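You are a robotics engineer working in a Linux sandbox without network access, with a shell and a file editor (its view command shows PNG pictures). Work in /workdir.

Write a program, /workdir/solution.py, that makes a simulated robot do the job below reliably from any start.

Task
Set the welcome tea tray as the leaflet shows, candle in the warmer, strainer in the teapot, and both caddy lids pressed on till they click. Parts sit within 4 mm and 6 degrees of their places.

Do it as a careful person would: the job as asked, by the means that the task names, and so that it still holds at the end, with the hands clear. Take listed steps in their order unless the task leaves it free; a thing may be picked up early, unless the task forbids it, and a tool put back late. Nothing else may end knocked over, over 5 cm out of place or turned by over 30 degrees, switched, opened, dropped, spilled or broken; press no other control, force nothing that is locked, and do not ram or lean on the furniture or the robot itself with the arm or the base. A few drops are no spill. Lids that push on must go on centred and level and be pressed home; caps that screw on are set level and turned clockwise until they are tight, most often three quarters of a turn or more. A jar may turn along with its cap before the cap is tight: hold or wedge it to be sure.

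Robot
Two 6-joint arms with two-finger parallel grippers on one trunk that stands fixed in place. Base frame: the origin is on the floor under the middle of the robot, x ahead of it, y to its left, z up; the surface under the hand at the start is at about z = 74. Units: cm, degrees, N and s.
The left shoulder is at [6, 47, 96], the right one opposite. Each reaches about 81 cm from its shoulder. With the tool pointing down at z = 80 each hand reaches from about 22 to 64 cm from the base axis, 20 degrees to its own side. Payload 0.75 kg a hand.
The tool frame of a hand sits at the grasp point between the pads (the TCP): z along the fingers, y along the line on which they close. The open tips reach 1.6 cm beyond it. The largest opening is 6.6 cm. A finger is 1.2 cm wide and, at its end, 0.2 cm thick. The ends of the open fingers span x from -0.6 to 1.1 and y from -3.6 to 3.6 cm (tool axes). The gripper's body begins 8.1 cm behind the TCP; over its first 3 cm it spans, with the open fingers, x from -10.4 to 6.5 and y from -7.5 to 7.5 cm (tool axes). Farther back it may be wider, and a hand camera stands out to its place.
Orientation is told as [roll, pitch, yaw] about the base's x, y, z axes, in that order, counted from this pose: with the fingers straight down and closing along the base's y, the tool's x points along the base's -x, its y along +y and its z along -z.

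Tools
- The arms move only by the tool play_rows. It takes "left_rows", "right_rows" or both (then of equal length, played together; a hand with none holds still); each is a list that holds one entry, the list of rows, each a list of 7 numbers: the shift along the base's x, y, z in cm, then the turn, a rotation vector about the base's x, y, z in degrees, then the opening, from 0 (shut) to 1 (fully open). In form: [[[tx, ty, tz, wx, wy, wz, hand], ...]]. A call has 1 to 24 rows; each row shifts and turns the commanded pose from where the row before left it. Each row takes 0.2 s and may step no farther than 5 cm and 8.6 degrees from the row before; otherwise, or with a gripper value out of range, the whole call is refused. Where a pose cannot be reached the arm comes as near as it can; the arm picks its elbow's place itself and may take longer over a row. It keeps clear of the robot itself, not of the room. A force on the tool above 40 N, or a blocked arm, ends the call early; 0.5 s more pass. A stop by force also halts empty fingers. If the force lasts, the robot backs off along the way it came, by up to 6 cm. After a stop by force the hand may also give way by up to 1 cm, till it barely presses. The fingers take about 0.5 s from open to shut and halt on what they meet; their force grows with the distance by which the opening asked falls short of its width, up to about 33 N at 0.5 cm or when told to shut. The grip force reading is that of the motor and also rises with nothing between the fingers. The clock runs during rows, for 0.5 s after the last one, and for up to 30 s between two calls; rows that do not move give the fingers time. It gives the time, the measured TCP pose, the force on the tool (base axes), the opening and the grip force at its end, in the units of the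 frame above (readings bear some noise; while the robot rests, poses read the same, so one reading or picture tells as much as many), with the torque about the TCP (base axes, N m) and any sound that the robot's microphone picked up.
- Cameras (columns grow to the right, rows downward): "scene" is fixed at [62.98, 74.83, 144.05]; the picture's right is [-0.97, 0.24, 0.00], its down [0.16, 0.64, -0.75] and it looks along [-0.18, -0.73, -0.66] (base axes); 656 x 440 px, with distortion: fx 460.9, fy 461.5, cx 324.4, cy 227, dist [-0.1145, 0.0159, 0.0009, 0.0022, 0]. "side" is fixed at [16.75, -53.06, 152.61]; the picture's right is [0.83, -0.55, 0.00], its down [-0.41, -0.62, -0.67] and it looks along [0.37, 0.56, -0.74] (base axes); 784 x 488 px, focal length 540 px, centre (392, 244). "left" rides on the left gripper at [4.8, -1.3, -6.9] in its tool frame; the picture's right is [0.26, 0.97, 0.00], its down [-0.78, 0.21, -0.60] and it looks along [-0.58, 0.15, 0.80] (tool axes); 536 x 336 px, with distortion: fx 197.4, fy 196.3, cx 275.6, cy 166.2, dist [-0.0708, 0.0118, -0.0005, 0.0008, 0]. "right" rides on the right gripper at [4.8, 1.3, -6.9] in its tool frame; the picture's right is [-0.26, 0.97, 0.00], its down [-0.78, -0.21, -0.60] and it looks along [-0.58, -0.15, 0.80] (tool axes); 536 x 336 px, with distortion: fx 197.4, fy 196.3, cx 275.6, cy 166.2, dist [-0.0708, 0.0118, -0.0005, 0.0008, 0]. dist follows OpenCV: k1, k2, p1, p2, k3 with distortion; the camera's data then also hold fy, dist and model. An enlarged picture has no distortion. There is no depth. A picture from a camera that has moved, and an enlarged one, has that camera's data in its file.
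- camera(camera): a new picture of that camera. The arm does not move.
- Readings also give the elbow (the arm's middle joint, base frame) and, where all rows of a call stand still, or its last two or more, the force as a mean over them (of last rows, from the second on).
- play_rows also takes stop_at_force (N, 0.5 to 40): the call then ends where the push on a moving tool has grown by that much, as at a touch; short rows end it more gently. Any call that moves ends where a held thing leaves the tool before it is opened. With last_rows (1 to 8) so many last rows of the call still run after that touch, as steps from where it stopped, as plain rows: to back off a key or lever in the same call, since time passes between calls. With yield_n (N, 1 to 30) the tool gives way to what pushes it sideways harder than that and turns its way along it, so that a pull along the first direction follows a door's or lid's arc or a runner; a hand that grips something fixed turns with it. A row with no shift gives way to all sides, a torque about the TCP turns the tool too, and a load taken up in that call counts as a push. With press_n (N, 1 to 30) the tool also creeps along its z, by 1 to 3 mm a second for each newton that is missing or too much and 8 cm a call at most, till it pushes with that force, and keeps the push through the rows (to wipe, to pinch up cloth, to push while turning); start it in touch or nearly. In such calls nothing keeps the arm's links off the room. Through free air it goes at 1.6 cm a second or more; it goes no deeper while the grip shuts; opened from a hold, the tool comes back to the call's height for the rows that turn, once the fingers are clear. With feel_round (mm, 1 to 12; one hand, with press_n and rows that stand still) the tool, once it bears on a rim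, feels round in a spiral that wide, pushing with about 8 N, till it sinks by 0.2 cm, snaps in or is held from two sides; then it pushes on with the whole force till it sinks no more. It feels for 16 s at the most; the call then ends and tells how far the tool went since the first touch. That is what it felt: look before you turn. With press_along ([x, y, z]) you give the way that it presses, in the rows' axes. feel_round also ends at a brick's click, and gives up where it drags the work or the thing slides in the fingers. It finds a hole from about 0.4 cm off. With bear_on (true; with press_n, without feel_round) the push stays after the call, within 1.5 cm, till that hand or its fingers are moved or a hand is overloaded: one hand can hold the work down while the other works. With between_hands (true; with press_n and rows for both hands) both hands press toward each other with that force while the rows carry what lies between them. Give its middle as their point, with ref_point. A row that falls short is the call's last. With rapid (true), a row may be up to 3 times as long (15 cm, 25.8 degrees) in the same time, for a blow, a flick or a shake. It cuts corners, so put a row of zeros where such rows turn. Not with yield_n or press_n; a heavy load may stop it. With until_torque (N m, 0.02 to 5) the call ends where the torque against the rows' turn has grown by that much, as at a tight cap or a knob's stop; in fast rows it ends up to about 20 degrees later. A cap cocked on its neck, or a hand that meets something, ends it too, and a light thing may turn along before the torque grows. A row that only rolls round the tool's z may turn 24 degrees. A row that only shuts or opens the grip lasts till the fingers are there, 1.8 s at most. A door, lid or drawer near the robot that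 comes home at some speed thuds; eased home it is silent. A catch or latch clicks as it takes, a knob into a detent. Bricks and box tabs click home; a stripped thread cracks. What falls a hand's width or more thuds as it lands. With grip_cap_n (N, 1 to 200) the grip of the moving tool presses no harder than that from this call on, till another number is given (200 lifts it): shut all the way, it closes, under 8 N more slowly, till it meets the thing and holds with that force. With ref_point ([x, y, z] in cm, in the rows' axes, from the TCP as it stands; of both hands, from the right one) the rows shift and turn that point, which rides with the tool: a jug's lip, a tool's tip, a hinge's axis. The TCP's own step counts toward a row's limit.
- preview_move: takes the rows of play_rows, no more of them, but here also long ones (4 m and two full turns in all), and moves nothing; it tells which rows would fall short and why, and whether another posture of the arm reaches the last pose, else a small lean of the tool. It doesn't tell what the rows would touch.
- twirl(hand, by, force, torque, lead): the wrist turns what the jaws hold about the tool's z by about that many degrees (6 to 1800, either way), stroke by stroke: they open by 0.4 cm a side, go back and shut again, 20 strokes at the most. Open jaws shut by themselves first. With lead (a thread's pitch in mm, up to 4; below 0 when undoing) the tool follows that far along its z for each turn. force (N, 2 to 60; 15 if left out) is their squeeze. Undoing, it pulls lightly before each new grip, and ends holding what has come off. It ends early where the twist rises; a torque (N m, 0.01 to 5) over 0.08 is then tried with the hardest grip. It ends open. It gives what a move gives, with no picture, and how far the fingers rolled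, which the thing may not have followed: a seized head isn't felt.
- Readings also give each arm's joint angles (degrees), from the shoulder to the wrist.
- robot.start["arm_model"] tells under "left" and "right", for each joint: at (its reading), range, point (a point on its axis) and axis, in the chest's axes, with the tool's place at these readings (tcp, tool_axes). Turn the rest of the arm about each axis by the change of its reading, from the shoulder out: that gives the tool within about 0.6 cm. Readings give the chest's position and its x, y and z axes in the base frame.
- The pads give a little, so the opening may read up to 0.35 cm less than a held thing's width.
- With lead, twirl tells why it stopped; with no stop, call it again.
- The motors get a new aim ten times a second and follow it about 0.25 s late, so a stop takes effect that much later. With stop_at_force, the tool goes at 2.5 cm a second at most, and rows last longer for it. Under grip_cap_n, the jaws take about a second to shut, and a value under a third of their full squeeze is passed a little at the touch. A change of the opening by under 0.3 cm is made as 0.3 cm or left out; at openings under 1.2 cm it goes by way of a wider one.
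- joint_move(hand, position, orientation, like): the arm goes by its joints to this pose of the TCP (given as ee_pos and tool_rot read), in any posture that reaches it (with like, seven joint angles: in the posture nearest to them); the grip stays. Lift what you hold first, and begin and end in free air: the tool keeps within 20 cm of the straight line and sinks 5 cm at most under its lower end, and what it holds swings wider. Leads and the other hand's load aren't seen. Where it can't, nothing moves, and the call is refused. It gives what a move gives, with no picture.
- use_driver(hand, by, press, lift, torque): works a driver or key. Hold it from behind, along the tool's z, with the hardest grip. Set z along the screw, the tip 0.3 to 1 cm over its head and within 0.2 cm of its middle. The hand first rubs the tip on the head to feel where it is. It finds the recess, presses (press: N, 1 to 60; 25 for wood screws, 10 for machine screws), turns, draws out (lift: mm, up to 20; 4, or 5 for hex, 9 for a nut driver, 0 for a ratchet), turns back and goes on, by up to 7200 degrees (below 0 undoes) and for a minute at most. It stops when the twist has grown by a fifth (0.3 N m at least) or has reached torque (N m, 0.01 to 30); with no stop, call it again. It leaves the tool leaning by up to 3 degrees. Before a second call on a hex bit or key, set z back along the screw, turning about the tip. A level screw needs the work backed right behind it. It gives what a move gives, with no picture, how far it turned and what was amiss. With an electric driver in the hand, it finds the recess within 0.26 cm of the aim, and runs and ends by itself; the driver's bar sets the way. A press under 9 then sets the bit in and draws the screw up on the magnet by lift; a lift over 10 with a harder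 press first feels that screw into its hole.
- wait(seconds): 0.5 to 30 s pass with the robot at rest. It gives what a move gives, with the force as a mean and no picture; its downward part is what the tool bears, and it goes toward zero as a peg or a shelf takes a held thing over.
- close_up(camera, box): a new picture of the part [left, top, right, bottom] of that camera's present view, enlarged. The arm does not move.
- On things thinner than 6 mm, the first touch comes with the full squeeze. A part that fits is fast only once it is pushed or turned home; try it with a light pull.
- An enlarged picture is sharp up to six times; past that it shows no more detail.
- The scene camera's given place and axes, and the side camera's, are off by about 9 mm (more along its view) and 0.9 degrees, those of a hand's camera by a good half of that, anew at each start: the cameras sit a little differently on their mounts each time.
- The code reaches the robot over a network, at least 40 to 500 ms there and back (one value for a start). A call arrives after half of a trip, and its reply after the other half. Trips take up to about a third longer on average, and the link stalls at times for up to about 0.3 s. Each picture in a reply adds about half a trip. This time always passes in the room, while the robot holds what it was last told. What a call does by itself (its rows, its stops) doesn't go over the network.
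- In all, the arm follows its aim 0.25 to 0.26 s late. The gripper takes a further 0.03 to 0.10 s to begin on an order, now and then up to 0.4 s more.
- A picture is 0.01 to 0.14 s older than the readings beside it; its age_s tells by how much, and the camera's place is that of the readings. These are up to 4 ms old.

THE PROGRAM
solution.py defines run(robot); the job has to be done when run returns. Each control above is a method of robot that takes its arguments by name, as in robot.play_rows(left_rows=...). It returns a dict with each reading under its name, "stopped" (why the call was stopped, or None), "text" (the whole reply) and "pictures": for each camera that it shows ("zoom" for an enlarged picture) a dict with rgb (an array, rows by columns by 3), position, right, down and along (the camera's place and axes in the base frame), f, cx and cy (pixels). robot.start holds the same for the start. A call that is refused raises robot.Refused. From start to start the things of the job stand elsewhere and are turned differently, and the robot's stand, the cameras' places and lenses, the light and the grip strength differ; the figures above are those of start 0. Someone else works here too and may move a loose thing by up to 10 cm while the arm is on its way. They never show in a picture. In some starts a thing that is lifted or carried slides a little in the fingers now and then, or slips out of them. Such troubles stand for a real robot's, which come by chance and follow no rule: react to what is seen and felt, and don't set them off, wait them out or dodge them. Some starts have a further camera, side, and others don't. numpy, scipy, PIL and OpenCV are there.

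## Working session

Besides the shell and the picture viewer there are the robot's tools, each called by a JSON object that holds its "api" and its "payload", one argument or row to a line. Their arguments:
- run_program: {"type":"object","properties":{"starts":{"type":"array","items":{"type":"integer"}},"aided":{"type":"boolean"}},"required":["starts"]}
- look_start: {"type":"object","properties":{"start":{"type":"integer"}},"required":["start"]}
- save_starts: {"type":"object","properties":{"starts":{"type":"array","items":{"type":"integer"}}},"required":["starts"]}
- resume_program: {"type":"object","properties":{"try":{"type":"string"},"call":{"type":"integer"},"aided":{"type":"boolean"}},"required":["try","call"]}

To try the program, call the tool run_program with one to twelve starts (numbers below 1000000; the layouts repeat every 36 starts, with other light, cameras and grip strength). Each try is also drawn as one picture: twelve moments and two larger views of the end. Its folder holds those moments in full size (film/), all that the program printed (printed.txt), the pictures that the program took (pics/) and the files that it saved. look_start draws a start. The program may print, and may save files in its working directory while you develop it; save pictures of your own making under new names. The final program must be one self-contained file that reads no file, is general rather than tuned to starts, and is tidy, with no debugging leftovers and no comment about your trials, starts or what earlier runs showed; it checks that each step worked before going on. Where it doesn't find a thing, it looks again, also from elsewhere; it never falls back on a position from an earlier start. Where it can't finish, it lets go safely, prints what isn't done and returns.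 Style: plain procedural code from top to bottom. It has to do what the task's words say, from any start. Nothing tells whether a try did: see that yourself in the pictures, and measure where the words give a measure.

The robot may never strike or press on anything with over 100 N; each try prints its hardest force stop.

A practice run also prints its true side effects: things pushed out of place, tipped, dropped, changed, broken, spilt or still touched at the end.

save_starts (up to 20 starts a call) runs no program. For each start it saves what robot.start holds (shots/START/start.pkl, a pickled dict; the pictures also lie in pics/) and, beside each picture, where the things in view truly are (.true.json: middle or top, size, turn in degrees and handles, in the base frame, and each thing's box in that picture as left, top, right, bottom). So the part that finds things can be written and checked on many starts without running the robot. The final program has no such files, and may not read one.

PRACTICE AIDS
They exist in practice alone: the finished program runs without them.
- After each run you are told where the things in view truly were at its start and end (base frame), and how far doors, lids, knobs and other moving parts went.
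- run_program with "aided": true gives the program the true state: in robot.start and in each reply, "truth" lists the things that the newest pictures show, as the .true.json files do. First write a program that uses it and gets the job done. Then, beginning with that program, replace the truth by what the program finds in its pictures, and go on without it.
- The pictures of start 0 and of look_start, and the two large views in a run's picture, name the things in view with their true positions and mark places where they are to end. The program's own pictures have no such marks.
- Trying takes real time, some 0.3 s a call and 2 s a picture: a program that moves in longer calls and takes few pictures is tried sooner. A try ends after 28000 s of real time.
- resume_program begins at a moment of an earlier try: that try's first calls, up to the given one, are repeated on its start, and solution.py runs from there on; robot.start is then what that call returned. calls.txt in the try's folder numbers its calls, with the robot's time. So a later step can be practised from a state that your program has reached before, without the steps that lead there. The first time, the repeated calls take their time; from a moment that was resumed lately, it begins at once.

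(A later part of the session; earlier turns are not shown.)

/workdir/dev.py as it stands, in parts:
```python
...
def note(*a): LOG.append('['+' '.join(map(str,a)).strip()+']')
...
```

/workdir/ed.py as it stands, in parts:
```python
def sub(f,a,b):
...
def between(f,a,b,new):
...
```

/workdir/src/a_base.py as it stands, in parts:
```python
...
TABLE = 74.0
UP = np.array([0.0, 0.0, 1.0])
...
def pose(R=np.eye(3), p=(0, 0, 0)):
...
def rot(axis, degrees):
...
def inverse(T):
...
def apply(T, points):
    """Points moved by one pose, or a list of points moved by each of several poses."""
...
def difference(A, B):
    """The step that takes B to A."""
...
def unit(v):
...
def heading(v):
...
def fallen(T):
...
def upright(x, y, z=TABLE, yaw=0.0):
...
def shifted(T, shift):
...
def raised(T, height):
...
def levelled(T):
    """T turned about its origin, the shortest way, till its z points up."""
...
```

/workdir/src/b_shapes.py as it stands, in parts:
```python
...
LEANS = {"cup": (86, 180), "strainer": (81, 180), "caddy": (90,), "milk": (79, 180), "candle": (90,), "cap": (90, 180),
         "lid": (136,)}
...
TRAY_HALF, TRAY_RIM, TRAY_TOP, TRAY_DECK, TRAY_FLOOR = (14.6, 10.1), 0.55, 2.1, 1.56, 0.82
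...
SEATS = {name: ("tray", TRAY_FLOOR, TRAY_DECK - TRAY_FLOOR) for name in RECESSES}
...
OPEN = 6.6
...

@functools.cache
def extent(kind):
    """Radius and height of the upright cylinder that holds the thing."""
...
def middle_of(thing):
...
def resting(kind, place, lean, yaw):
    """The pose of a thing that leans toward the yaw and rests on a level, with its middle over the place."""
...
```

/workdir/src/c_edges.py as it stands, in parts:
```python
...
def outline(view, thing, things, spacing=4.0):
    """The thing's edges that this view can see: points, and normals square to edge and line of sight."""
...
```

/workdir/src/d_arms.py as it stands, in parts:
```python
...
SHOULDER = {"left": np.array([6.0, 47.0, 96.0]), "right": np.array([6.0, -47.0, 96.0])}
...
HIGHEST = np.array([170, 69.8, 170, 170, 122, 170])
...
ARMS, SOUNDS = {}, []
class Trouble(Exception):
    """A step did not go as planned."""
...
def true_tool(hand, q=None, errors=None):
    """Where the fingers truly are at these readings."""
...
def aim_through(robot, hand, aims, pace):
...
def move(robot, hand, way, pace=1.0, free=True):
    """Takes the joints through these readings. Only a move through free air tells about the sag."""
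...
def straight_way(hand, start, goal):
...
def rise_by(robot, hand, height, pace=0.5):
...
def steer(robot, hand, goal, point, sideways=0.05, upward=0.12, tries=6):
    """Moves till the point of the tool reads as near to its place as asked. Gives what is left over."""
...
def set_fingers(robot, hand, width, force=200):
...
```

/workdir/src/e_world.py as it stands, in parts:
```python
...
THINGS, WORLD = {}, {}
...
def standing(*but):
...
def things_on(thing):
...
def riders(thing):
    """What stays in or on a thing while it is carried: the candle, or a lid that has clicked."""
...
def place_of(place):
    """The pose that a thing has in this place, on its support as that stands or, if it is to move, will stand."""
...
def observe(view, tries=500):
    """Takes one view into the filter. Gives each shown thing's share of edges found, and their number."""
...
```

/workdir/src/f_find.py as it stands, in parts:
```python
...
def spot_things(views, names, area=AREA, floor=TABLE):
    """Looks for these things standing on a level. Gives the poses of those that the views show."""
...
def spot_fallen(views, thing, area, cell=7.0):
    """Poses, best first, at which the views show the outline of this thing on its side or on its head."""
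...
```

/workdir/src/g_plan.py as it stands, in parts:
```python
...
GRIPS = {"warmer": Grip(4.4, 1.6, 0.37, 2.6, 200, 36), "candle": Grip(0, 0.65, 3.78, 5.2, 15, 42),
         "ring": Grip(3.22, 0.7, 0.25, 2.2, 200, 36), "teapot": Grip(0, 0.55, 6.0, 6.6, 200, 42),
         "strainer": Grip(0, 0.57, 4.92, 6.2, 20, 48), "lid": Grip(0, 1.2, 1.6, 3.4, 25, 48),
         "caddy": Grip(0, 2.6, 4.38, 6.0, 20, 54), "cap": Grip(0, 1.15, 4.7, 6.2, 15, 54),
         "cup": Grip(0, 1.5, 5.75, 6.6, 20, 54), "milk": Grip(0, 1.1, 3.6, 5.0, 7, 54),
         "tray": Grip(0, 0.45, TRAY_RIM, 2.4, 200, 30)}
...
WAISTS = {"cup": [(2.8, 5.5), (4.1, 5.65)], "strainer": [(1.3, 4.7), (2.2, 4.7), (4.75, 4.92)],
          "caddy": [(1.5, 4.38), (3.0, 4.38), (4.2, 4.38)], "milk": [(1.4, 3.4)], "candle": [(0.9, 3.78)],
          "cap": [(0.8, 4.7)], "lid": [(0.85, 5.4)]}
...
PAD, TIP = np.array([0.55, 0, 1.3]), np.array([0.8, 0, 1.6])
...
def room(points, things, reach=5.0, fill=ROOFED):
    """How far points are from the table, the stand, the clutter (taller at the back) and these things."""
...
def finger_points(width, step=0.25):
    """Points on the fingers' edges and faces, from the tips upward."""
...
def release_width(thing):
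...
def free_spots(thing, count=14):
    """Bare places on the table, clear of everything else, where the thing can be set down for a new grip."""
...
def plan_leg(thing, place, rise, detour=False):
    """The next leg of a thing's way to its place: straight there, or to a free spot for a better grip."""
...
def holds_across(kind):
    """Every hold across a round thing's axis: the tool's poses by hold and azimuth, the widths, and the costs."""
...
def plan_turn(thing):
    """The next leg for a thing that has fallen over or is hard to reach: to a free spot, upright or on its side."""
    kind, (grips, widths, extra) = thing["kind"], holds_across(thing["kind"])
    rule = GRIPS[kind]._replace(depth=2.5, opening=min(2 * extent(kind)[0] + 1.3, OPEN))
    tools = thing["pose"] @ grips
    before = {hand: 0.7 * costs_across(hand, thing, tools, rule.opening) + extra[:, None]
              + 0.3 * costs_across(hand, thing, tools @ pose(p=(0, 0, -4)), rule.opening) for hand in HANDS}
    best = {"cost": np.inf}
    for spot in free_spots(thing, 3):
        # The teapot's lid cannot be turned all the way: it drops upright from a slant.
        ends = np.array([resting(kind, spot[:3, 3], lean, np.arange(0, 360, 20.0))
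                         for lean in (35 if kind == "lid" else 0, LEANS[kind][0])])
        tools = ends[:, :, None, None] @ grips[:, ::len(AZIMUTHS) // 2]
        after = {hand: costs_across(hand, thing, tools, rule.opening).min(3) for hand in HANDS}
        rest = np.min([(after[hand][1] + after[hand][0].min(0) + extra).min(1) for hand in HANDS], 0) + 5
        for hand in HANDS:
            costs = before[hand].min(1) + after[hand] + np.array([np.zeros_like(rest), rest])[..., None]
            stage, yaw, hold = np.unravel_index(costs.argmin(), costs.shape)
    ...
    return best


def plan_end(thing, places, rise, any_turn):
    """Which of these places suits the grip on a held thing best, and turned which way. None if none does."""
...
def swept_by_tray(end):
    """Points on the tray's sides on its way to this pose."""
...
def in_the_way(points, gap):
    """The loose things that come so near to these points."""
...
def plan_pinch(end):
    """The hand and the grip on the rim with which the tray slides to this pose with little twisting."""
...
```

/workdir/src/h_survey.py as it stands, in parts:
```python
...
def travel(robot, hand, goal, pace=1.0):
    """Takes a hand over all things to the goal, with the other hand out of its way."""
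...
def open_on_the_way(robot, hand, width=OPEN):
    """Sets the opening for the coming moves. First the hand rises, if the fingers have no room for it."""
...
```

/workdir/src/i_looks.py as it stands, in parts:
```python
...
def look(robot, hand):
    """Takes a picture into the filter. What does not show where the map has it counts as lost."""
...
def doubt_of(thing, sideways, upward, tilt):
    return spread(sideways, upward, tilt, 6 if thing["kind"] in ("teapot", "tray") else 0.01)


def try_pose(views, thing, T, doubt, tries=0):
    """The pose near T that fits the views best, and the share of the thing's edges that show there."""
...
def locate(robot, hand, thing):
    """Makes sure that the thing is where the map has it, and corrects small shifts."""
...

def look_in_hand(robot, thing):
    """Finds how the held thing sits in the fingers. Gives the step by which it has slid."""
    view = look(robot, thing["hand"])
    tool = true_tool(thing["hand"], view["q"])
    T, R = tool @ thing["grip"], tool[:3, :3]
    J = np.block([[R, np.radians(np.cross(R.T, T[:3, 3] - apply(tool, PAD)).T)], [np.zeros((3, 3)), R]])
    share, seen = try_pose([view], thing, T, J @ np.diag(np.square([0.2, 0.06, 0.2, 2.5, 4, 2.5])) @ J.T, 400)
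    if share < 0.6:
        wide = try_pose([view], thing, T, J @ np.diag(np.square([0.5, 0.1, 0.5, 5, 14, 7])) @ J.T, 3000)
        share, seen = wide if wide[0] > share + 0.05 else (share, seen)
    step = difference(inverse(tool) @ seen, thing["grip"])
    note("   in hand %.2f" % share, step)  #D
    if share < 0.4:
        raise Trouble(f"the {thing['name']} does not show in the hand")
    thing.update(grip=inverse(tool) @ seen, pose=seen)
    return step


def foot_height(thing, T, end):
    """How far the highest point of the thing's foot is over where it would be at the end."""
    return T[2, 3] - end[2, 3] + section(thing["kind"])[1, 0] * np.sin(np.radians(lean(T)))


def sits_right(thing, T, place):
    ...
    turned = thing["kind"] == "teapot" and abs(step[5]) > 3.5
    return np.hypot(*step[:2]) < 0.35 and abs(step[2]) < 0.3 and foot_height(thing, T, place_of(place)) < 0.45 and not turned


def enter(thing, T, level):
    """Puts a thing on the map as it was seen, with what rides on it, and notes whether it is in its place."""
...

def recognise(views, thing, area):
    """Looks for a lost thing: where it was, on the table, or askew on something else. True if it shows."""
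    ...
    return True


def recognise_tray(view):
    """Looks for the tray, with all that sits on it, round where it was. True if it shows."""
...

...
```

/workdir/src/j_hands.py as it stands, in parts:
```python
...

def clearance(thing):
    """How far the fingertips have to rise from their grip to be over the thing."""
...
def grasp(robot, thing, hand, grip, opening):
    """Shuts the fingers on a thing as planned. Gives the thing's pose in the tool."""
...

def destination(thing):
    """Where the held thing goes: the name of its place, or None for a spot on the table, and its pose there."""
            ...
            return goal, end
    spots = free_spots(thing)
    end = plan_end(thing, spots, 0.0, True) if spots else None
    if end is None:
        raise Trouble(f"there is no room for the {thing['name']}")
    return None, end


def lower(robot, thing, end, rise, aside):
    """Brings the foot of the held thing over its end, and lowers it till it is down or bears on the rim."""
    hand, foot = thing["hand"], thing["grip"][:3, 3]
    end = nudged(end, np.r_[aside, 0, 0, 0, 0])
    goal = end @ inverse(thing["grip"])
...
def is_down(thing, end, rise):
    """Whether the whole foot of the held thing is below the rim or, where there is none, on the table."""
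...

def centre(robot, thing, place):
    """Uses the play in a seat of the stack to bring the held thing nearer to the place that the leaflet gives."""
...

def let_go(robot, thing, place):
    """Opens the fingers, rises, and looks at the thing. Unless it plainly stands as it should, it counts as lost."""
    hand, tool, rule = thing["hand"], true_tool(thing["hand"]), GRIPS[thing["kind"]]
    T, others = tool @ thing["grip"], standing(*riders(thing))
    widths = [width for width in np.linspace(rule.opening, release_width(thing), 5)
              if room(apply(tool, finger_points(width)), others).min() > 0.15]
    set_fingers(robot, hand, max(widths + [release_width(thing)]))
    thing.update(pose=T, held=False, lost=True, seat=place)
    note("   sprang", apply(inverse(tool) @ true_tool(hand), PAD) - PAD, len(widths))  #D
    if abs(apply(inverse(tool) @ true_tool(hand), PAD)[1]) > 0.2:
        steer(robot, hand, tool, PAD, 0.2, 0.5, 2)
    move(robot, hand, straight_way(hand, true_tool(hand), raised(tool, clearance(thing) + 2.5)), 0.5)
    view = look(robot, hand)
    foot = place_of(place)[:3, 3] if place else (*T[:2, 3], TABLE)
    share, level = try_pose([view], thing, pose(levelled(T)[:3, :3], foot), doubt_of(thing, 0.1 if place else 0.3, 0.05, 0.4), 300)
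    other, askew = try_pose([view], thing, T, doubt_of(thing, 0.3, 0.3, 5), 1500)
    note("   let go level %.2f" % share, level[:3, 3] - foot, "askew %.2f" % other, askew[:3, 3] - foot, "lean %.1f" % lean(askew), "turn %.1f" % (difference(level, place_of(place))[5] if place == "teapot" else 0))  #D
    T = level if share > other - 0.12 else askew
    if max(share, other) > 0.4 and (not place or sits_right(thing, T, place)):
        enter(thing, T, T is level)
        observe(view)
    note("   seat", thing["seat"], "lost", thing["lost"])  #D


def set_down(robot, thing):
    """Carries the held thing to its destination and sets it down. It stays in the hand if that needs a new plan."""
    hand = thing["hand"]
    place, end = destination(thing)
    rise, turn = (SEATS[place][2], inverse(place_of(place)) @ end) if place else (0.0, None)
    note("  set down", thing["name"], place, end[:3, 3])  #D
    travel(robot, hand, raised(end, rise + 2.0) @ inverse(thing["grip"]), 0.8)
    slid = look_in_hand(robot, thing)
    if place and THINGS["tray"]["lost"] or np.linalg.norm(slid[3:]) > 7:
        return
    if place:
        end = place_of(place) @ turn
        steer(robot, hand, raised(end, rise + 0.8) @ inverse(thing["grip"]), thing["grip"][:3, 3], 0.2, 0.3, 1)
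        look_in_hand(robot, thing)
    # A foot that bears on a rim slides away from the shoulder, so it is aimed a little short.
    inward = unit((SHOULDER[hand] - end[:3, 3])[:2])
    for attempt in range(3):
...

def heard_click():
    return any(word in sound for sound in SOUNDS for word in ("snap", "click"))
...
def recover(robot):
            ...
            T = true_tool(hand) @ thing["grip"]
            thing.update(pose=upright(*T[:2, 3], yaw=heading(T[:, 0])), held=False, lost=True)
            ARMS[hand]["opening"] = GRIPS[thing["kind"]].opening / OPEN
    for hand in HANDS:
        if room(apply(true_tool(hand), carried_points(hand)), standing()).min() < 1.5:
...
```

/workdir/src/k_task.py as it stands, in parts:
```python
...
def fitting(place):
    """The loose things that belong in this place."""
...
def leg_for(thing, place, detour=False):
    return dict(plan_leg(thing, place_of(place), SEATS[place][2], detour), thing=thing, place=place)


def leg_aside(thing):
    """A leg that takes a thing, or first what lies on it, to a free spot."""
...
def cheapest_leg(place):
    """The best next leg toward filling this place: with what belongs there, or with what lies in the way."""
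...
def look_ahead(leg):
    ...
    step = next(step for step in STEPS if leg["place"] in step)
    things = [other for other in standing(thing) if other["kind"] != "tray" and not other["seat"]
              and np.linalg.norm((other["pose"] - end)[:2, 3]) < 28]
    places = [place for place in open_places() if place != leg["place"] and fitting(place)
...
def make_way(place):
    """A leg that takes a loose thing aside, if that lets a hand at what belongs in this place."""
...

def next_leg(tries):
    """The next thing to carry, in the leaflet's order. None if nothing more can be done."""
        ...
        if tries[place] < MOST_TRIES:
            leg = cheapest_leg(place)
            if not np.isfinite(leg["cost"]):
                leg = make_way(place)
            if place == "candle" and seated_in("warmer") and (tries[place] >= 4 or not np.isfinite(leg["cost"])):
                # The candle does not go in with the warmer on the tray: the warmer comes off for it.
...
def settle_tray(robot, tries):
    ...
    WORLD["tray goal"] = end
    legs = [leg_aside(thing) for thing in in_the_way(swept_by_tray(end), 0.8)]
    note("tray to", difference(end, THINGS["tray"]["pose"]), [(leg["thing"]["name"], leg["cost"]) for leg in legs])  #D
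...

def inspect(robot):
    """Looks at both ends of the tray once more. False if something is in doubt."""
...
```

```bash
cd /workdir; cat > e1.py <<'EOF'
from ed import *
# ---- j_hands
between('j_hands.py','def clearance(thing):','def destination(thing):','''def grasp(robot, thing, hand, grip, rule, from_above=True):
    """Shuts the fingers on a thing, coming from above or along the fingers. Gives the thing's pose in the tool."""
    back = UP if from_above else -(thing["pose"] @ grip)[:3, 2]
    open_on_the_way(robot, hand, rule.opening)
    T = levelled(thing["pose"]) if from_above else thing["pose"]
    travel(robot, hand, shifted(T @ grip, (rule.depth + 2.5) * back))
    locate(robot, hand, thing)
    aside = min((rule.opening - rule.width) / 2.8, 0.22)
    steer(robot, hand, shifted(thing["pose"] @ grip, (rule.depth + 0.5) * back), PAD, 0.7 * aside, 0.35, 3)
    steer(robot, hand, thing["pose"] @ grip, PAD, 0.25, 0.25, 2)
    locate(robot, hand, thing)
    miss = steer(robot, hand, thing["pose"] @ grip, PAD, 0.22, 0.17, 3)
    if np.linalg.norm(miss) > 0.6:
        raise Trouble(f"the hand does not get at the {thing['name']}")
    held = inverse(true_tool(hand)) @ thing["pose"]
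    SOUNDS.clear()
    set_fingers(robot, hand, 0, rule.squeeze)
    note("   grip miss", miss, "width", ARMS[hand]["width"])  #D
    if not max(rule.width - 0.65, 0.06) < ARMS[hand]["width"] < rule.width + 0.4:
        set_fingers(robot, hand, rule.opening)
        thing["lost"] = True
        raise Trouble(f"the grip on the {thing['name']} failed")
    # The fingers centre the thing between them as they shut.
    held[1, 3] = inverse(grip)[1, 3] + (held[1, :3] - inverse(grip)[1, :3]) @ -apply(grip, PAD)
    return held


def take(robot, leg):
    """Takes a thing and lifts it."""
    thing, hand = leg["thing"], leg["hand"]
    held = grasp(robot, thing, hand, leg["grip"], leg["rule"], leg["from above"])
    depth = SEATS[thing["seat"]][2] if thing["seat"] else 0.0
    thing.update(grip=held, held=True, hand=hand, rule=leg["rule"], width=ARMS[hand]["width"], seat=None,
                 origin=thing["pose"][:3, 3], goal=leg["place"], spot=leg["spot"], stalls=0)
    for rider in riders(thing):
        rider["lost"] = True
    rise_by(robot, hand, depth + 2.0, 0.4)


def slide_tray(robot, end, hand, grip):
    """Pinches the tray's rim and slides the tray over the table to this pose."""
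    tray, arm = THINGS["tray"], ARMS[hand]
    held = grasp(robot, tray, hand, grip, GRIPS["tray"])
    tray["lost"] = True
    way = straight_way(hand, true_tool(hand), end @ inverse(held))
    move(robot, hand, way, 0.25, free=False)
    for _ in range(2):
        aim_through(robot, hand, [np.minimum(arm["aim"] + 0.8 * (way[-1] - arm["q"]).clip(-2, 2), HIGHEST)], 0.25)
    aim_through(robot, hand, [arm["q"] - arm["sag"]], 0.5)
    T = true_tool(hand) @ held
    note("   slid", difference(T, tray["pose"]), "of", difference(end, tray["pose"]))  #D
    tray["pose"] = upright(*T[:2, 3], yaw=heading(T[:, 0]))
    set_fingers(robot, hand, GRIPS["tray"].opening)
    rise_by(robot, hand, 3.0)


''')
between('j_hands.py','''    spots = free_spots(thing)
    end = plan_end(thing, spots''','def lower(','''    spots = free_spots(thing)
    lying = [resting(thing["kind"], spot[:3, 3], lean, np.arange(0, 360, 20.0))
             for lean in LEANS.get(thing["kind"], ())[:1] for spot in spots]
    for ends in (spots, lying):
        end = plan_end(thing, ends, 0.0, True) if ends else None
        if end is not None:
            return None, end
    raise Trouble(f"there is no room for the {thing['name']}")


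''')
between('j_hands.py','def let_go(','def heard_click','''def let_go(robot, thing, place):
    """Opens the fingers, rises, and looks at the thing. Unless it plainly stands as it should, it counts as lost."""
    hand, tool, rule = thing["hand"], true_tool(thing["hand"]), thing["rule"]
    T, others = tool @ thing["grip"], standing(*riders(thing))
    widths = [width for width in np.linspace(rule.opening, release_width(thing), 5)
              if room(apply(tool, finger_points(width)), others).min() > 0.15]
    set_fingers(robot, hand, max(widths + [release_width(thing)]))
    thing.update(pose=T, held=False, lost=True, seat=place)
    note("   sprang", apply(inverse(tool) @ true_tool(hand), PAD) - PAD, len(widths))  #D
    if abs(apply(inverse(tool) @ true_tool(hand), PAD)[1]) > 0.2:
        steer(robot, hand, tool, PAD, 0.2, 0.5, 2)
    move(robot, hand, straight_way(hand, true_tool(hand), raised(tool, rule.depth + 2.5)), 0.5)
    view = look(robot, hand)
    rest = pose(levelled(T)[:3, :3], place_of(place)[:3, 3]) if place else at_rest(thing)
    share, level = try_pose([view], thing, rest, doubt_of(thing, 0.1 if place else 0.3, 0.05, 0.4), 300)
    other, askew = try_pose([view], thing, T, doubt_of(thing, 0.3, 0.3, 5), 1500)
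    note("   let go level %.2f" % share, (level - rest)[:3, 3], "askew %.2f" % other, (askew - rest)[:3, 3], "lean %.1f" % lean(askew), "turn %.1f" % (difference(level, place_of(place))[5] if place == "teapot" else 0))  #D
    T = level if share > other - 0.12 else askew
    if max(share, other) > 0.4 and (not place or sits_right(thing, T, place)):
        enter(thing, T, T is level)
        observe(view)
    note("   seat", thing["seat"], "lost", thing["lost"])  #D


def set_down(robot, thing):
    """Carries the held thing to its destination and sets it down. It stays in the hand if that needs a new plan."""
    hand, planned = thing["hand"], thing["grip"]
    place, end = destination(thing)
    rise, turn = (SEATS[place][2], inverse(place_of(place)) @ end) if place else (0.0, None)
    note("  set down", thing["name"], place, end[:3, 3], "lean %.0f" % lean(end))  #D
    travel(robot, hand, raised(end, rise + 2.0) @ inverse(thing["grip"]), 0.8)
    look_in_hand(robot, thing)
    if place and THINGS["tray"]["lost"] or has_turned(thing, planned):
        return
    if place:
        end = place_of(place) @ turn
        steer(robot, hand, raised(end, rise + 0.8) @ inverse(thing["grip"]), thing["grip"][:3, 3], 0.2, 0.3, 1)
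        look_in_hand(robot, thing)
    # A foot that bears on a rim slides away from the shoulder, so it is aimed a little short.
    inward = unit((SHOULDER[hand] - end[:3, 3])[:2])
    for attempt in range(3):
        if has_turned(thing, planned):
            break
        end = place_of(place) @ turn if place else end
        aside = 0.04 * inward + 0.1 * thing["stalls"] ** 0.5 * rot("z", 120 * attempt + 60 * thing["stalls"])[:2, :2] @ inward
        lower(robot, thing, end, rise, aside)
        look_in_hand(robot, thing)
        if is_down(thing, place_of(place) if place else end, rise):
            if place in ("ring", "teapot", "strainer", "lid"):
                centre(robot, thing, place)
            let_go(robot, thing, place)
            return
        rise_by(robot, hand, max(end[2, 3] + rise + 0.6 - thing["pose"][2, 3], 0.4))
    thing["stalls"] += 1


''')
sub('j_hands.py','def centre(robot','''def has_turned(thing, grip):
    """Whether the held thing has swung in the fingers, so that the hand needs room elsewhere."""
    return lean(inverse(grip) @ thing["grip"]) > 7


def centre(robot''')
sub('j_hands.py','''            thing.update(pose=upright(*T[:2, 3], yaw=heading(T[:, 0])), held=False, lost=True)
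            ARMS[hand]["opening"] = GRIPS[thing["kind"]].opening / OPEN
''','''            # The arm stops late, so the thing lies some way back.
            back = (thing["origin"] - T[:3, 3])[:2]
            place = T[:2, 3] + unit(back) * min(np.linalg.norm(back), 7.0)
            thing.update(pose=upright(*place, yaw=heading(T[:, 0])), held=False, lost=True, dropped=True)
            ARMS[hand]["opening"] = thing["rule"].opening / OPEN
''')
# ---- b_shapes
sub('b_shapes.py','''@functools.cache
def depth_table''','''def at_rest(thing):
    """The pose on the table into which a thing settles from where it is."""
    T, kind = thing["pose"], thing["kind"]
    if not fallen(T) or kind not in LEANS:
        return pose(levelled(T)[:3, :3], (*T[:2, 3], TABLE))
    nearest = min(LEANS[kind], key=lambda degrees: abs(degrees - lean(T)))
    return resting(kind, np.r_[middle_of(thing)[:2], TABLE], nearest, heading(T[:, 2]))


@functools.cache
def depth_table''')
# ---- i_looks
sub('i_looks.py','6 if thing["kind"] in ("teapot", "tray") else 0.01)','6 if thing["kind"] in ("teapot", "tray") or fallen(thing["pose"]) else 0.01)')
between('i_looks.py','def look_in_hand','def foot_height','''def look_in_hand(robot, thing):
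    """Finds how the held thing sits in the fingers."""
    view = look(robot, thing["hand"])
    tool = true_tool(thing["hand"], view["q"])
    T, R = tool @ thing["grip"], tool[:3, :3]
    J = np.block([[R, np.radians(np.cross(R.T, T[:3, 3] - apply(tool, PAD)).T)], [np.zeros((3, 3)), R]])
    share, seen = try_pose([view], thing, T, J @ np.diag(np.square([0.2, 0.06, 0.2, 2.5, 4, 2.5])) @ J.T, 400)
    for swing, enough in ((0, 0.6), (25, 0.5), (-25, 0.5)):
        if share < enough:
            swung = tool @ pose(rot("y", swing), PAD - rot("y", swing) @ PAD) @ thing["grip"]
            wide = try_pose([view], thing, swung, J @ np.diag(np.square([0.5, 0.1, 0.5, 5, 14, 7])) @ J.T, 3000)
            share, seen = wide if wide[0] > share + 0.05 else (share, seen)
    note("   in hand %.2f" % share, difference(inverse(tool) @ seen, thing["grip"]))  #D
    if share >= 0.4:
        thing.update(grip=inverse(tool) @ seen, pose=seen)
    elif thing["stalls"] < 3 and len(outline(view, thing, standing())[0]) >= 30:
        raise Trouble(f"the {thing['name']} does not show in the hand")


''')
between('i_looks.py','def recognise(views','def recognise_tray','''def best_fit(views, thing, guesses):
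    """The pose near one of these that fits the views best: its score, the pose, and whether it rests on a level."""
    best = (0.0, None, True)
    for guess in guesses:
        T = guess["pose"]
        seen = sorted(views, key=lambda view: -len(outline(view, guess, standing(thing), 8.0)[0]))[:3]
        stays = guess is thing and thing["seat"] is not None
        if stays or abs(T[2, 3] - at_rest(guess)[2, 3]) < 0.1:
            share, level = try_pose(seen, thing, T, doubt_of(guess, 0.1 if stays else 0.4, 0.02, 0.1), 500)
            best = max(best, (share + 0.15 * stays, level, True), key=lambda fit: fit[0])
            note("   recognise level %.2f" % share, level[:3, 3], "lean %.0f" % lean(level), stays)  #D
        share, askew = try_pose(seen, thing, T, doubt_of(guess, 0.6, 0.5, 9), 1500)
        note("   recognise askew %.2f" % share, askew[:3, 3], "lean %.0f" % lean(askew))  #D
        best = max(best, (share - 0.08, askew, False), key=lambda fit: fit[0])
    return best


def recognise(views, thing, area):
    """Looks for a lost thing: where it was, on the table, askew on something else, or fallen over. True if it shows."""
    name, kind = thing["name"], thing["kind"]
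    guesses = [spot_things(views, [name], area, floor).get(name) for floor in (TABLE, TABLE + TRAY_DECK)]
    score, T, level = best_fit(views, thing, [thing] + [guess for guess in guesses if guess])
    if score < 0.66 and kind in LEANS:
        if len(views) < 2:
            return False
        lying = best_fit(views, thing, spot_fallen(views, thing, area))
        score, T, level = lying if lying[0] > score + 0.05 else (score, T, level)
    if kind == "cap" and thing.get("dropped") and score > 0.5 and not fallen(T):
        # On its head a caddy's lid shows the same edges, and one more.
        flipped = best_fit(views, thing, [dict(thing, pose=T @ pose(rot("y", 180), UP * extent(kind)[1]))])
        score, T, level = flipped if flipped[0] > 0.93 * score else (score, T, level)
    if score < 0.5:
        return False
    seat, thing["dropped"] = thing["seat"], False
    enter(thing, T, level)
    if seat and not thing["seat"] and SEATS[seat][0] != "tray":
        THINGS[SEATS[seat][0]]["lost"] = True
    return True


''')
sub('i_looks.py','''    return np.hypot(*step[:2]) < 0.35 and abs(step[2]) < 0.3 and foot_height(thing, T, place_of(place)) < 0.45 and not turned
''','''    down = abs(step[2]) < 0.3 and foot_height(thing, T, place_of(place)) < 0.45
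    return np.hypot(*step[:2]) < 0.35 and down and not turned and not fallen(T)
''')
# ---- g_plan
sub('g_plan.py','''    kind, (grips, widths, extra) = thing["kind"], holds_across(thing["kind"])
    rule = GRIPS[kind]._replace(depth=2.5, opening=min(2 * extent(kind)[0] + 1.3, OPEN))
''','''    kind, best = thing["kind"], {"cost": np.inf}
    if kind not in WAISTS or things_on(thing):
        return best
    grips, widths, extra = holds_across(kind)
    rule = GRIPS[kind]._replace(depth=2.5, opening=min(2 * extent(kind)[0] + 1.3, OPEN))
''')
sub('g_plan.py','''    best = {"cost": np.inf}
    for spot in free_spots(thing, 3):''','''    for spot in free_spots(thing, 3):''')
# ---- k_task
sub('k_task.py','''    return dict(plan_leg(thing, place_of(place), SEATS[place][2], detour), thing=thing, place=place)
''','''    plan = plan_turn(thing) if fallen(thing["pose"]) else plan_leg(thing, place_of(place), SEATS[place][2], detour)
    return dict(plan, thing=thing, place=place)
''')
sub('k_task.py','''and not other["seat"]
              and np.linalg.norm((other["pose"] - end)[:2, 3]) < 28]''','''and not other["seat"]
              and not fallen(other["pose"]) and np.linalg.norm((other["pose"] - end)[:2, 3]) < 28]''')
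sub('k_task.py','''def next_leg(tries):''','''def reach_out(place):
    """A leg that fetches what belongs in this place with a hold from the side, which reaches a little farther."""
    legs = [dict(plan_turn(thing), thing=thing, place=place) for thing in fitting(place)]
    return min(legs, key=lambda leg: leg["cost"], default={"cost": np.inf})


def next_leg(tries):''')
sub('k_task.py','''            leg = cheapest_leg(place)
            if not np.isfinite(leg["cost"]):
                leg = make_way(place)
''','''            for planner in (cheapest_leg, make_way, reach_out):
                leg = planner(place)
                if np.isfinite(leg["cost"]):
                    break
''')
between('k_task.py','''    legs = [leg_aside(thing) for thing in in_the_way(swept_by_tray(end), 0.8)]''','def inspect','''    hindering = in_the_way(swept_by_tray(end), 0.8)
    legs = [leg for leg in map(leg_aside, hindering) if np.isfinite(leg["cost"])]
    note("tray to", difference(end, THINGS["tray"]["pose"]), [thing["name"] for thing in hindering], [(leg["thing"]["name"], leg["cost"]) for leg in legs])  #D
    if not hindering:
        tries["tray"] += 1
        slide_tray(robot, end, *plan_pinch(end))
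    elif legs:
        take(robot, min(legs, key=lambda leg: leg["cost"]))
    else:
        for thing in hindering:
            thing["stuck"] = True
    return True


''')
EOF
python3 e1.py; python3 build.py devtail.py; cat dev.py lg.py t_mock.py t_job.py t_rec.py
```

```text
2281 lines
import glob,json,pickle,time,os,sys
for _f in sorted(glob.glob('/workdir/src/[a-y]_*.py')): exec(compile(open(_f).read(),_f,'exec'))
from mont import mont
from PIL import Image
np.set_printoptions(precision=2,suppress=True,linewidth=220)
KIND={'welcome tea tray':'tray','teapot warmer':'warmer','warmer candle':'candle','steel warmer ring':'ring','green teapot':'teapot','tea strainer':'strainer','teapot lid':'lid','white tea cup':'cup','milk portion':'milk','green tea caddy':'caddy','red tea caddy':'caddy','caddy lid':'cap'}
def load_pic(path):
    d=json.load(open(path[:-4]+'.json')); d['rgb']=cv2.imread(path)[:,:,::-1].copy(); return d
def load(path): return make_view(load_pic(path))
def from_truth(L):
    out=[]
    for t in L:
        if t['name'] not in KIND: continue
        k=KIND[t['name']]; x,y,z=t['centre']; T=upright(x,y,t['foot_top_z'][0],t['yaw'])
        if k=='teapot': T[:3,3]-=T[:3,0]*0.5
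        nm=t['name'].split()[0] if k=='caddy' else k
        if k in('cup','milk','cap'): nm+=' %d'%(1+sum(o['kind']==k for o in out))
        out.append(dict(kind=k,name=nm,pose=T))
    return out
def truth(s):
    from lay import things
    return from_truth(things(s%36))
def draw(view,things,zoom=2,crop=None,dots=True):
    im=cv2.resize(view['rgb'],None,fx=zoom,fy=zoom,interpolation=cv2.INTER_CUBIC)
    for t in things:
        P,N=outline(view,t,things,5 if dots else 4)
        if not len(P): continue
        for u in (project(view,P)+.5)*zoom-.5: cv2.circle(im,(int(u[0]*16),int(u[1]*16)),12,(255,0,255),-1,cv2.LINE_AA,4)
    if crop is not None: im=im[int(crop[1]*zoom):int(crop[3]*zoom),int(crop[0]*zoom):int(crop[2]*zoom)]
    return Image.fromarray(im)
ON=[.1,.1,.02,.05,.05,.01]

LOG=[]
def note(*a): LOG.append('['+' '.join(map(str,a)).strip()+']')
def snapshot(v): pass
import pickle,sys,numpy as np
def loadall(p):
    out=[]
    with open(p,'rb') as f:
        while True:
            try: out.append(pickle.load(f))
            except EOFError: return out

def restore(run,call,D):
    """Loads the state of the look at this call into the namespace D; gives the view."""
    import glob,copy
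    S=loadall(f'/workdir/runs/{run}/snaps.pkl')
    s=[v for v in S if v['call']==call][-1]
    w=[v for v in S if v['world'] and v['call']>=call][0]
    D['ARMS'].clear(); D['ARMS'].update(copy.deepcopy(s['arms'])); D['THINGS'].clear(); D['THINGS'].update(copy.deepcopy(s['things']))
    D['WORLD'].clear(); D['WORLD'].update(copy.deepcopy(w['world']))
    for t in D['THINGS'].values():
        for k,v in dict(lost=False,seat=None,clicked=False,askew=False).items(): t.setdefault(k,v)
    f=picture(run,call)
    v=D['load'](f); v.update(hand=s['hand'],tool=s['tool']); D['prepare'](v); v['pose']=s['pose']; v['found']=s['found']; v['truth']=s['truth']; v['file']=f
    return v


def picture(run,call):
    import glob,os
    calls=[int(l.split()[0]) for l in open(f'/workdir/runs/{run}/calls.txt') if l.split()[-1]=='camera']
    F=sorted(glob.glob(f'/workdir/runs/{run}/pics/*.png'),key=lambda f:int(os.path.basename(f).split('_')[0]))
    return [f for f in F if not os.path.basename(f).startswith('000')][calls.index(call)]
# kinematic mock: runs the whole control flow without pictures
from dev import *
import dev,copy
from t_job import setup
D=vars(dev)
class Mock:
    class Refused(Exception): pass
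    def __init__(s): s.cmd={}; s.w={h:6.6 for h in HANDS}; s.n=0; s.t=0; s.q={}
    def reply(s,**x):
        r={'stopped':None,'text':''}; s.n+=1
        for h in s.cmd:
            aim=joint_angles(h,s.cmd[h])+SAG
            s.q[h]=np.clip(s.q.get(h,aim),aim-STICK,aim+STICK); q=s.q[h]; T=arm_poses(h,q)[1]
            r.update({h+'_ee_pos':T[:3,3].tolist(),h+'_tool_rot':Rotation.from_matrix(T[:3,:3]@DOWN).as_euler('xyz',degrees=True).tolist(),h+'_width':s.w[h],h+'_joint angles':np.insert(q,2,0).tolist(),h+'_contact_force':[0,0,0]})
        r.update(x); return r
    def joint_move(s,hand,position,orientation,like):
        s.cmd[hand]=pose(Rotation.from_euler('xyz',orientation,degrees=True).as_matrix()@DOWN,position); return s.reply()
    def wait(s,seconds): return s.reply()
    def play_rows(s,**k):
        import inspect as I
        for h in HANDS:
            if h+'_rows' in k:
                rows=k[h+'_rows'][0]; assert len(rows)<=24
                for r in rows:
                    assert np.linalg.norm(r[:3])<=5 and np.linalg.norm(r[3:6])<=8.6,r
                    s.cmd[h]=nudged(s.cmd[h],np.array(r[:6]))
                s.t+=.5+.2*len(rows)
                s.w[h]=max(rows[-1][6]*6.6,GRIPS[s.target['kind']].width-.1 if s.target and rows[-1][6]==0 else 0)
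        if any(f.function=='press_home' for f in I.stack()[:4]) and I.stack()[2].function=='aim_through' and I.stack()[3].function=='press_home': return s.reply(heard='snap')
        return s.reply()
R=Mock(); R.target=None
def survey(robot):
    keep={h:dict(a) for h,a in ARMS.items()}; setup(S); ARMS.update(keep)
    for h in HANDS: ARMS[h]['mount']=pose(np.array([[.26,.97,0],[-.78,.21,-.6],[-.58,.15,.8]]).T,(4.8,-1.3,-6.9))
    return True
def look(robot,hand): return {'hand':hand,'q':ARMS[hand]['q'],'found':{}}
_grasp=D['grasp']
def grasp(robot,thing,*a): R.target=thing; return _grasp(robot,thing,*a)
def recognise_tray(view): THINGS['tray']['lost']=False; return True
_way=D['way_over']; W=[]
def way_over(hand,goal):
    w=_way(hand,goal); q=np.array([ARMS[hand]['q']]+list(w)); T=true_tool(hand,q); t=held_thing()
    fine=true_tool(hand,np.vstack([np.linspace(a,b,4) for a,b in zip(q,q[1:])]))
    g=np.minimum(room(apply(fine,carried_points(hand)),standing()).min(1),body_room(hand,fine,standing()))
    W.append((t['name'] if t else None,(T@t['grip'])[:,:3,3] if t else T[:,:3,3],g[4:-4].min() if len(g)>8 else 9,abs(np.diff(q,axis=0)).max(),q[:,2].min(),np.linalg.norm(difference(T[-1],goal)[:3])))
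    return w
D.update(survey=survey,look=look,observe=lambda v,*a:{},try_pose=lambda v,t,T,d,n=0:(.8,T),grasp=grasp,recognise_tray=recognise_tray,way_over=way_over)
for S in map(int,sys.argv[1:]):
    LOG.clear(); R.__init__(); t0=time.process_time(); D['run'](R); print(S,R.n,'calls %.0f s'%R.t,'cpu %.0f'%(time.process_time()-t0),[l for l in LOG if 'TROUBLE' in l or 'press' in l or 'END' in l])
    if len(sys.argv)==2:
        for n,P,g,dq,el,e in W:
            if n or g<1.5 or dq>12 or e>.2: print(n,'gap %.1f dq %.0f elbow %.0f miss %.1f'%(g,dq,el,e),' '.join('%.0f'%(z-74) for z in P[:,2]))
    print('   min gap held %.1f empty %.1f'%(min(w[2] for w in W if w[0]),min(w[2] for w in W if not w[0])),'dq %.0f'%max(w[3] for w in W),'mean height %.1f'%np.mean([w[1][:,2].mean()-74 for w in W if w[0]])); W.clear()
# plays the job on the true layout without a robot
from dev import *
import dev
v0=None
def setup(s):
    THINGS.clear(); WORLD.clear(); WORLD["doubt"]=np.eye(24+6*len(KINDS))
    for h in HANDS: ARMS[h]={"errors":np.zeros(12),"opening":1.0,"width":6.6,"parked":True}
    for t in truth(s): put_on_map(t['name'],t['pose'])
    WORLD['clutter']=np.full((132,224),20,np.float32); WORLD['front']=27.; WORLD['tray home']=THINGS['tray']['pose']
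def play_job(s,prep=None):
    setup(s); LOG.clear(); tries=collections.Counter(); t0=time.process_time(); worst=0
    if prep: prep()
    for _ in range(40):
        got=[]
        def slide(robot,end,hand,grip): THINGS['tray']['pose']=end
        dev.take=lambda robot,leg: got.append(leg); dev.slide_tray=slide
        if settle_tray(None,tries):
            if not got: continue
            leg=got[0]
        else: leg=next_leg(tries)
        if leg is None: break
        t=leg['thing']; worst=max(worst,leg['cost'])
        t.update(grip=inverse(leg['grip']),held=True,hand=leg['hand'],seat=None,goal=leg['place'],spot=leg['spot'],stalls=0)
        place,end=destination(t); t.update(held=False,seat=place,pose=end); enter(t,end,True)
        LOG.append('%s%s:%s%d/%.0f'%(t['name'].replace(' ',''),'' if place else '~',leg['hand'][0].upper(),round(180-lean(leg['grip'])),leg['cost']))
    print(s,'%.0fs'%(time.process_time()-t0),'worst %.0f'%worst,' '.join(l for l in LOG if l[0]=='[' or '~' in l or float(l.split('/')[1])>9),'OPEN' if open_places() else '',open_places() or '',flush=True)
if __name__=='__main__':
    for s in map(int,sys.argv[1:]): play_job(s)
from dev import *
import dev; from lg import *
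D=vars(dev)
v=restore('013_start1',114,D); t=THINGS['strainer']; t['lost']=True; print(t['pose'][:3,3])
t0=time.process_time(); print(recognise([v],t,np.clip(t['pose'][:2,3]+[(-16,-16),(16,16)],*AREA)),t['pose'][:3,3],t['askew'],time.process_time()-t0); print(LOG); LOG.clear()
for sh in ((3,2,5),(8,-5,10),(-4,8,-15)):
    v=restore('013_start16',176,D) if 0 else restore('013_start2',177,D)
    for n in('warmer','ring'): THINGS[n]['seat']=n
    M=nudged(THINGS['tray']['pose'],np.r_[sh[0],sh[1],0,0,0,sh[2]])@inverse(THINGS['tray']['pose'])
    for n in('tray','warmer','ring'): THINGS[n]['pose']=M@THINGS[n]['pose']
    t0=time.process_time(); print(recognise_tray([v]),time.process_time()-t0,LOG); LOG.clear()
print([ (T[:3,3],180-lean(T)) for p in ((35,20,74),(60,0,74),(74,-20,74)) for T in viewpoints('right',np.array(p))])
# post-release tests
for run,items in (('013_start16',[(52,'warmer'),(74,'candle'),(95,'ring'),(118,'teapot'),(137,'strainer'),(156,'lid'),(177,'green'),(221,'cap 1'),(265,'cup 1'),(306,'milk 1')]),('013_start2',[(52,'warmer'),(73,'candle'),(95,'ring'),(121,'teapot'),(189,'green'),(213,'red'),(279,'cup 1')]),):
  for call,n in items:
    v=restore(run,call,D); t=THINGS[n]; t['lost']=True
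    for m in SEATS:
        if m==n: break
    for m in ('warmer','ring','teapot','strainer','green','red'): THINGS[m]['seat']=m if THINGS[m]['pose'][2,3]>74.4 else None
    T=t['pose']; foot=place_of(n)[:3,3]
    if n=='cap 1': T=pose(T[:3,:3],foot)
    a,A=try_pose([v],t,pose(levelled(T)[:3,:3],foot),doubt_of(t,.1,.05,.4),300); b,B=try_pose([v],t,T,doubt_of(t,.3,.3,5),1500)
    tr=[(x['tilt'],x['foot_top_z']) for x in v['truth'] if KIND.get(x['name'])==t['kind'] and np.linalg.norm(np.array(x['centre'][:2])-foot[:2])<3]
    print(call,n,'level %.2f'%a,A[:3,3]-foot,'askew %.2f'%b,B[:3,3]-foot,'lean %.1f'%lean(B),tr)
```

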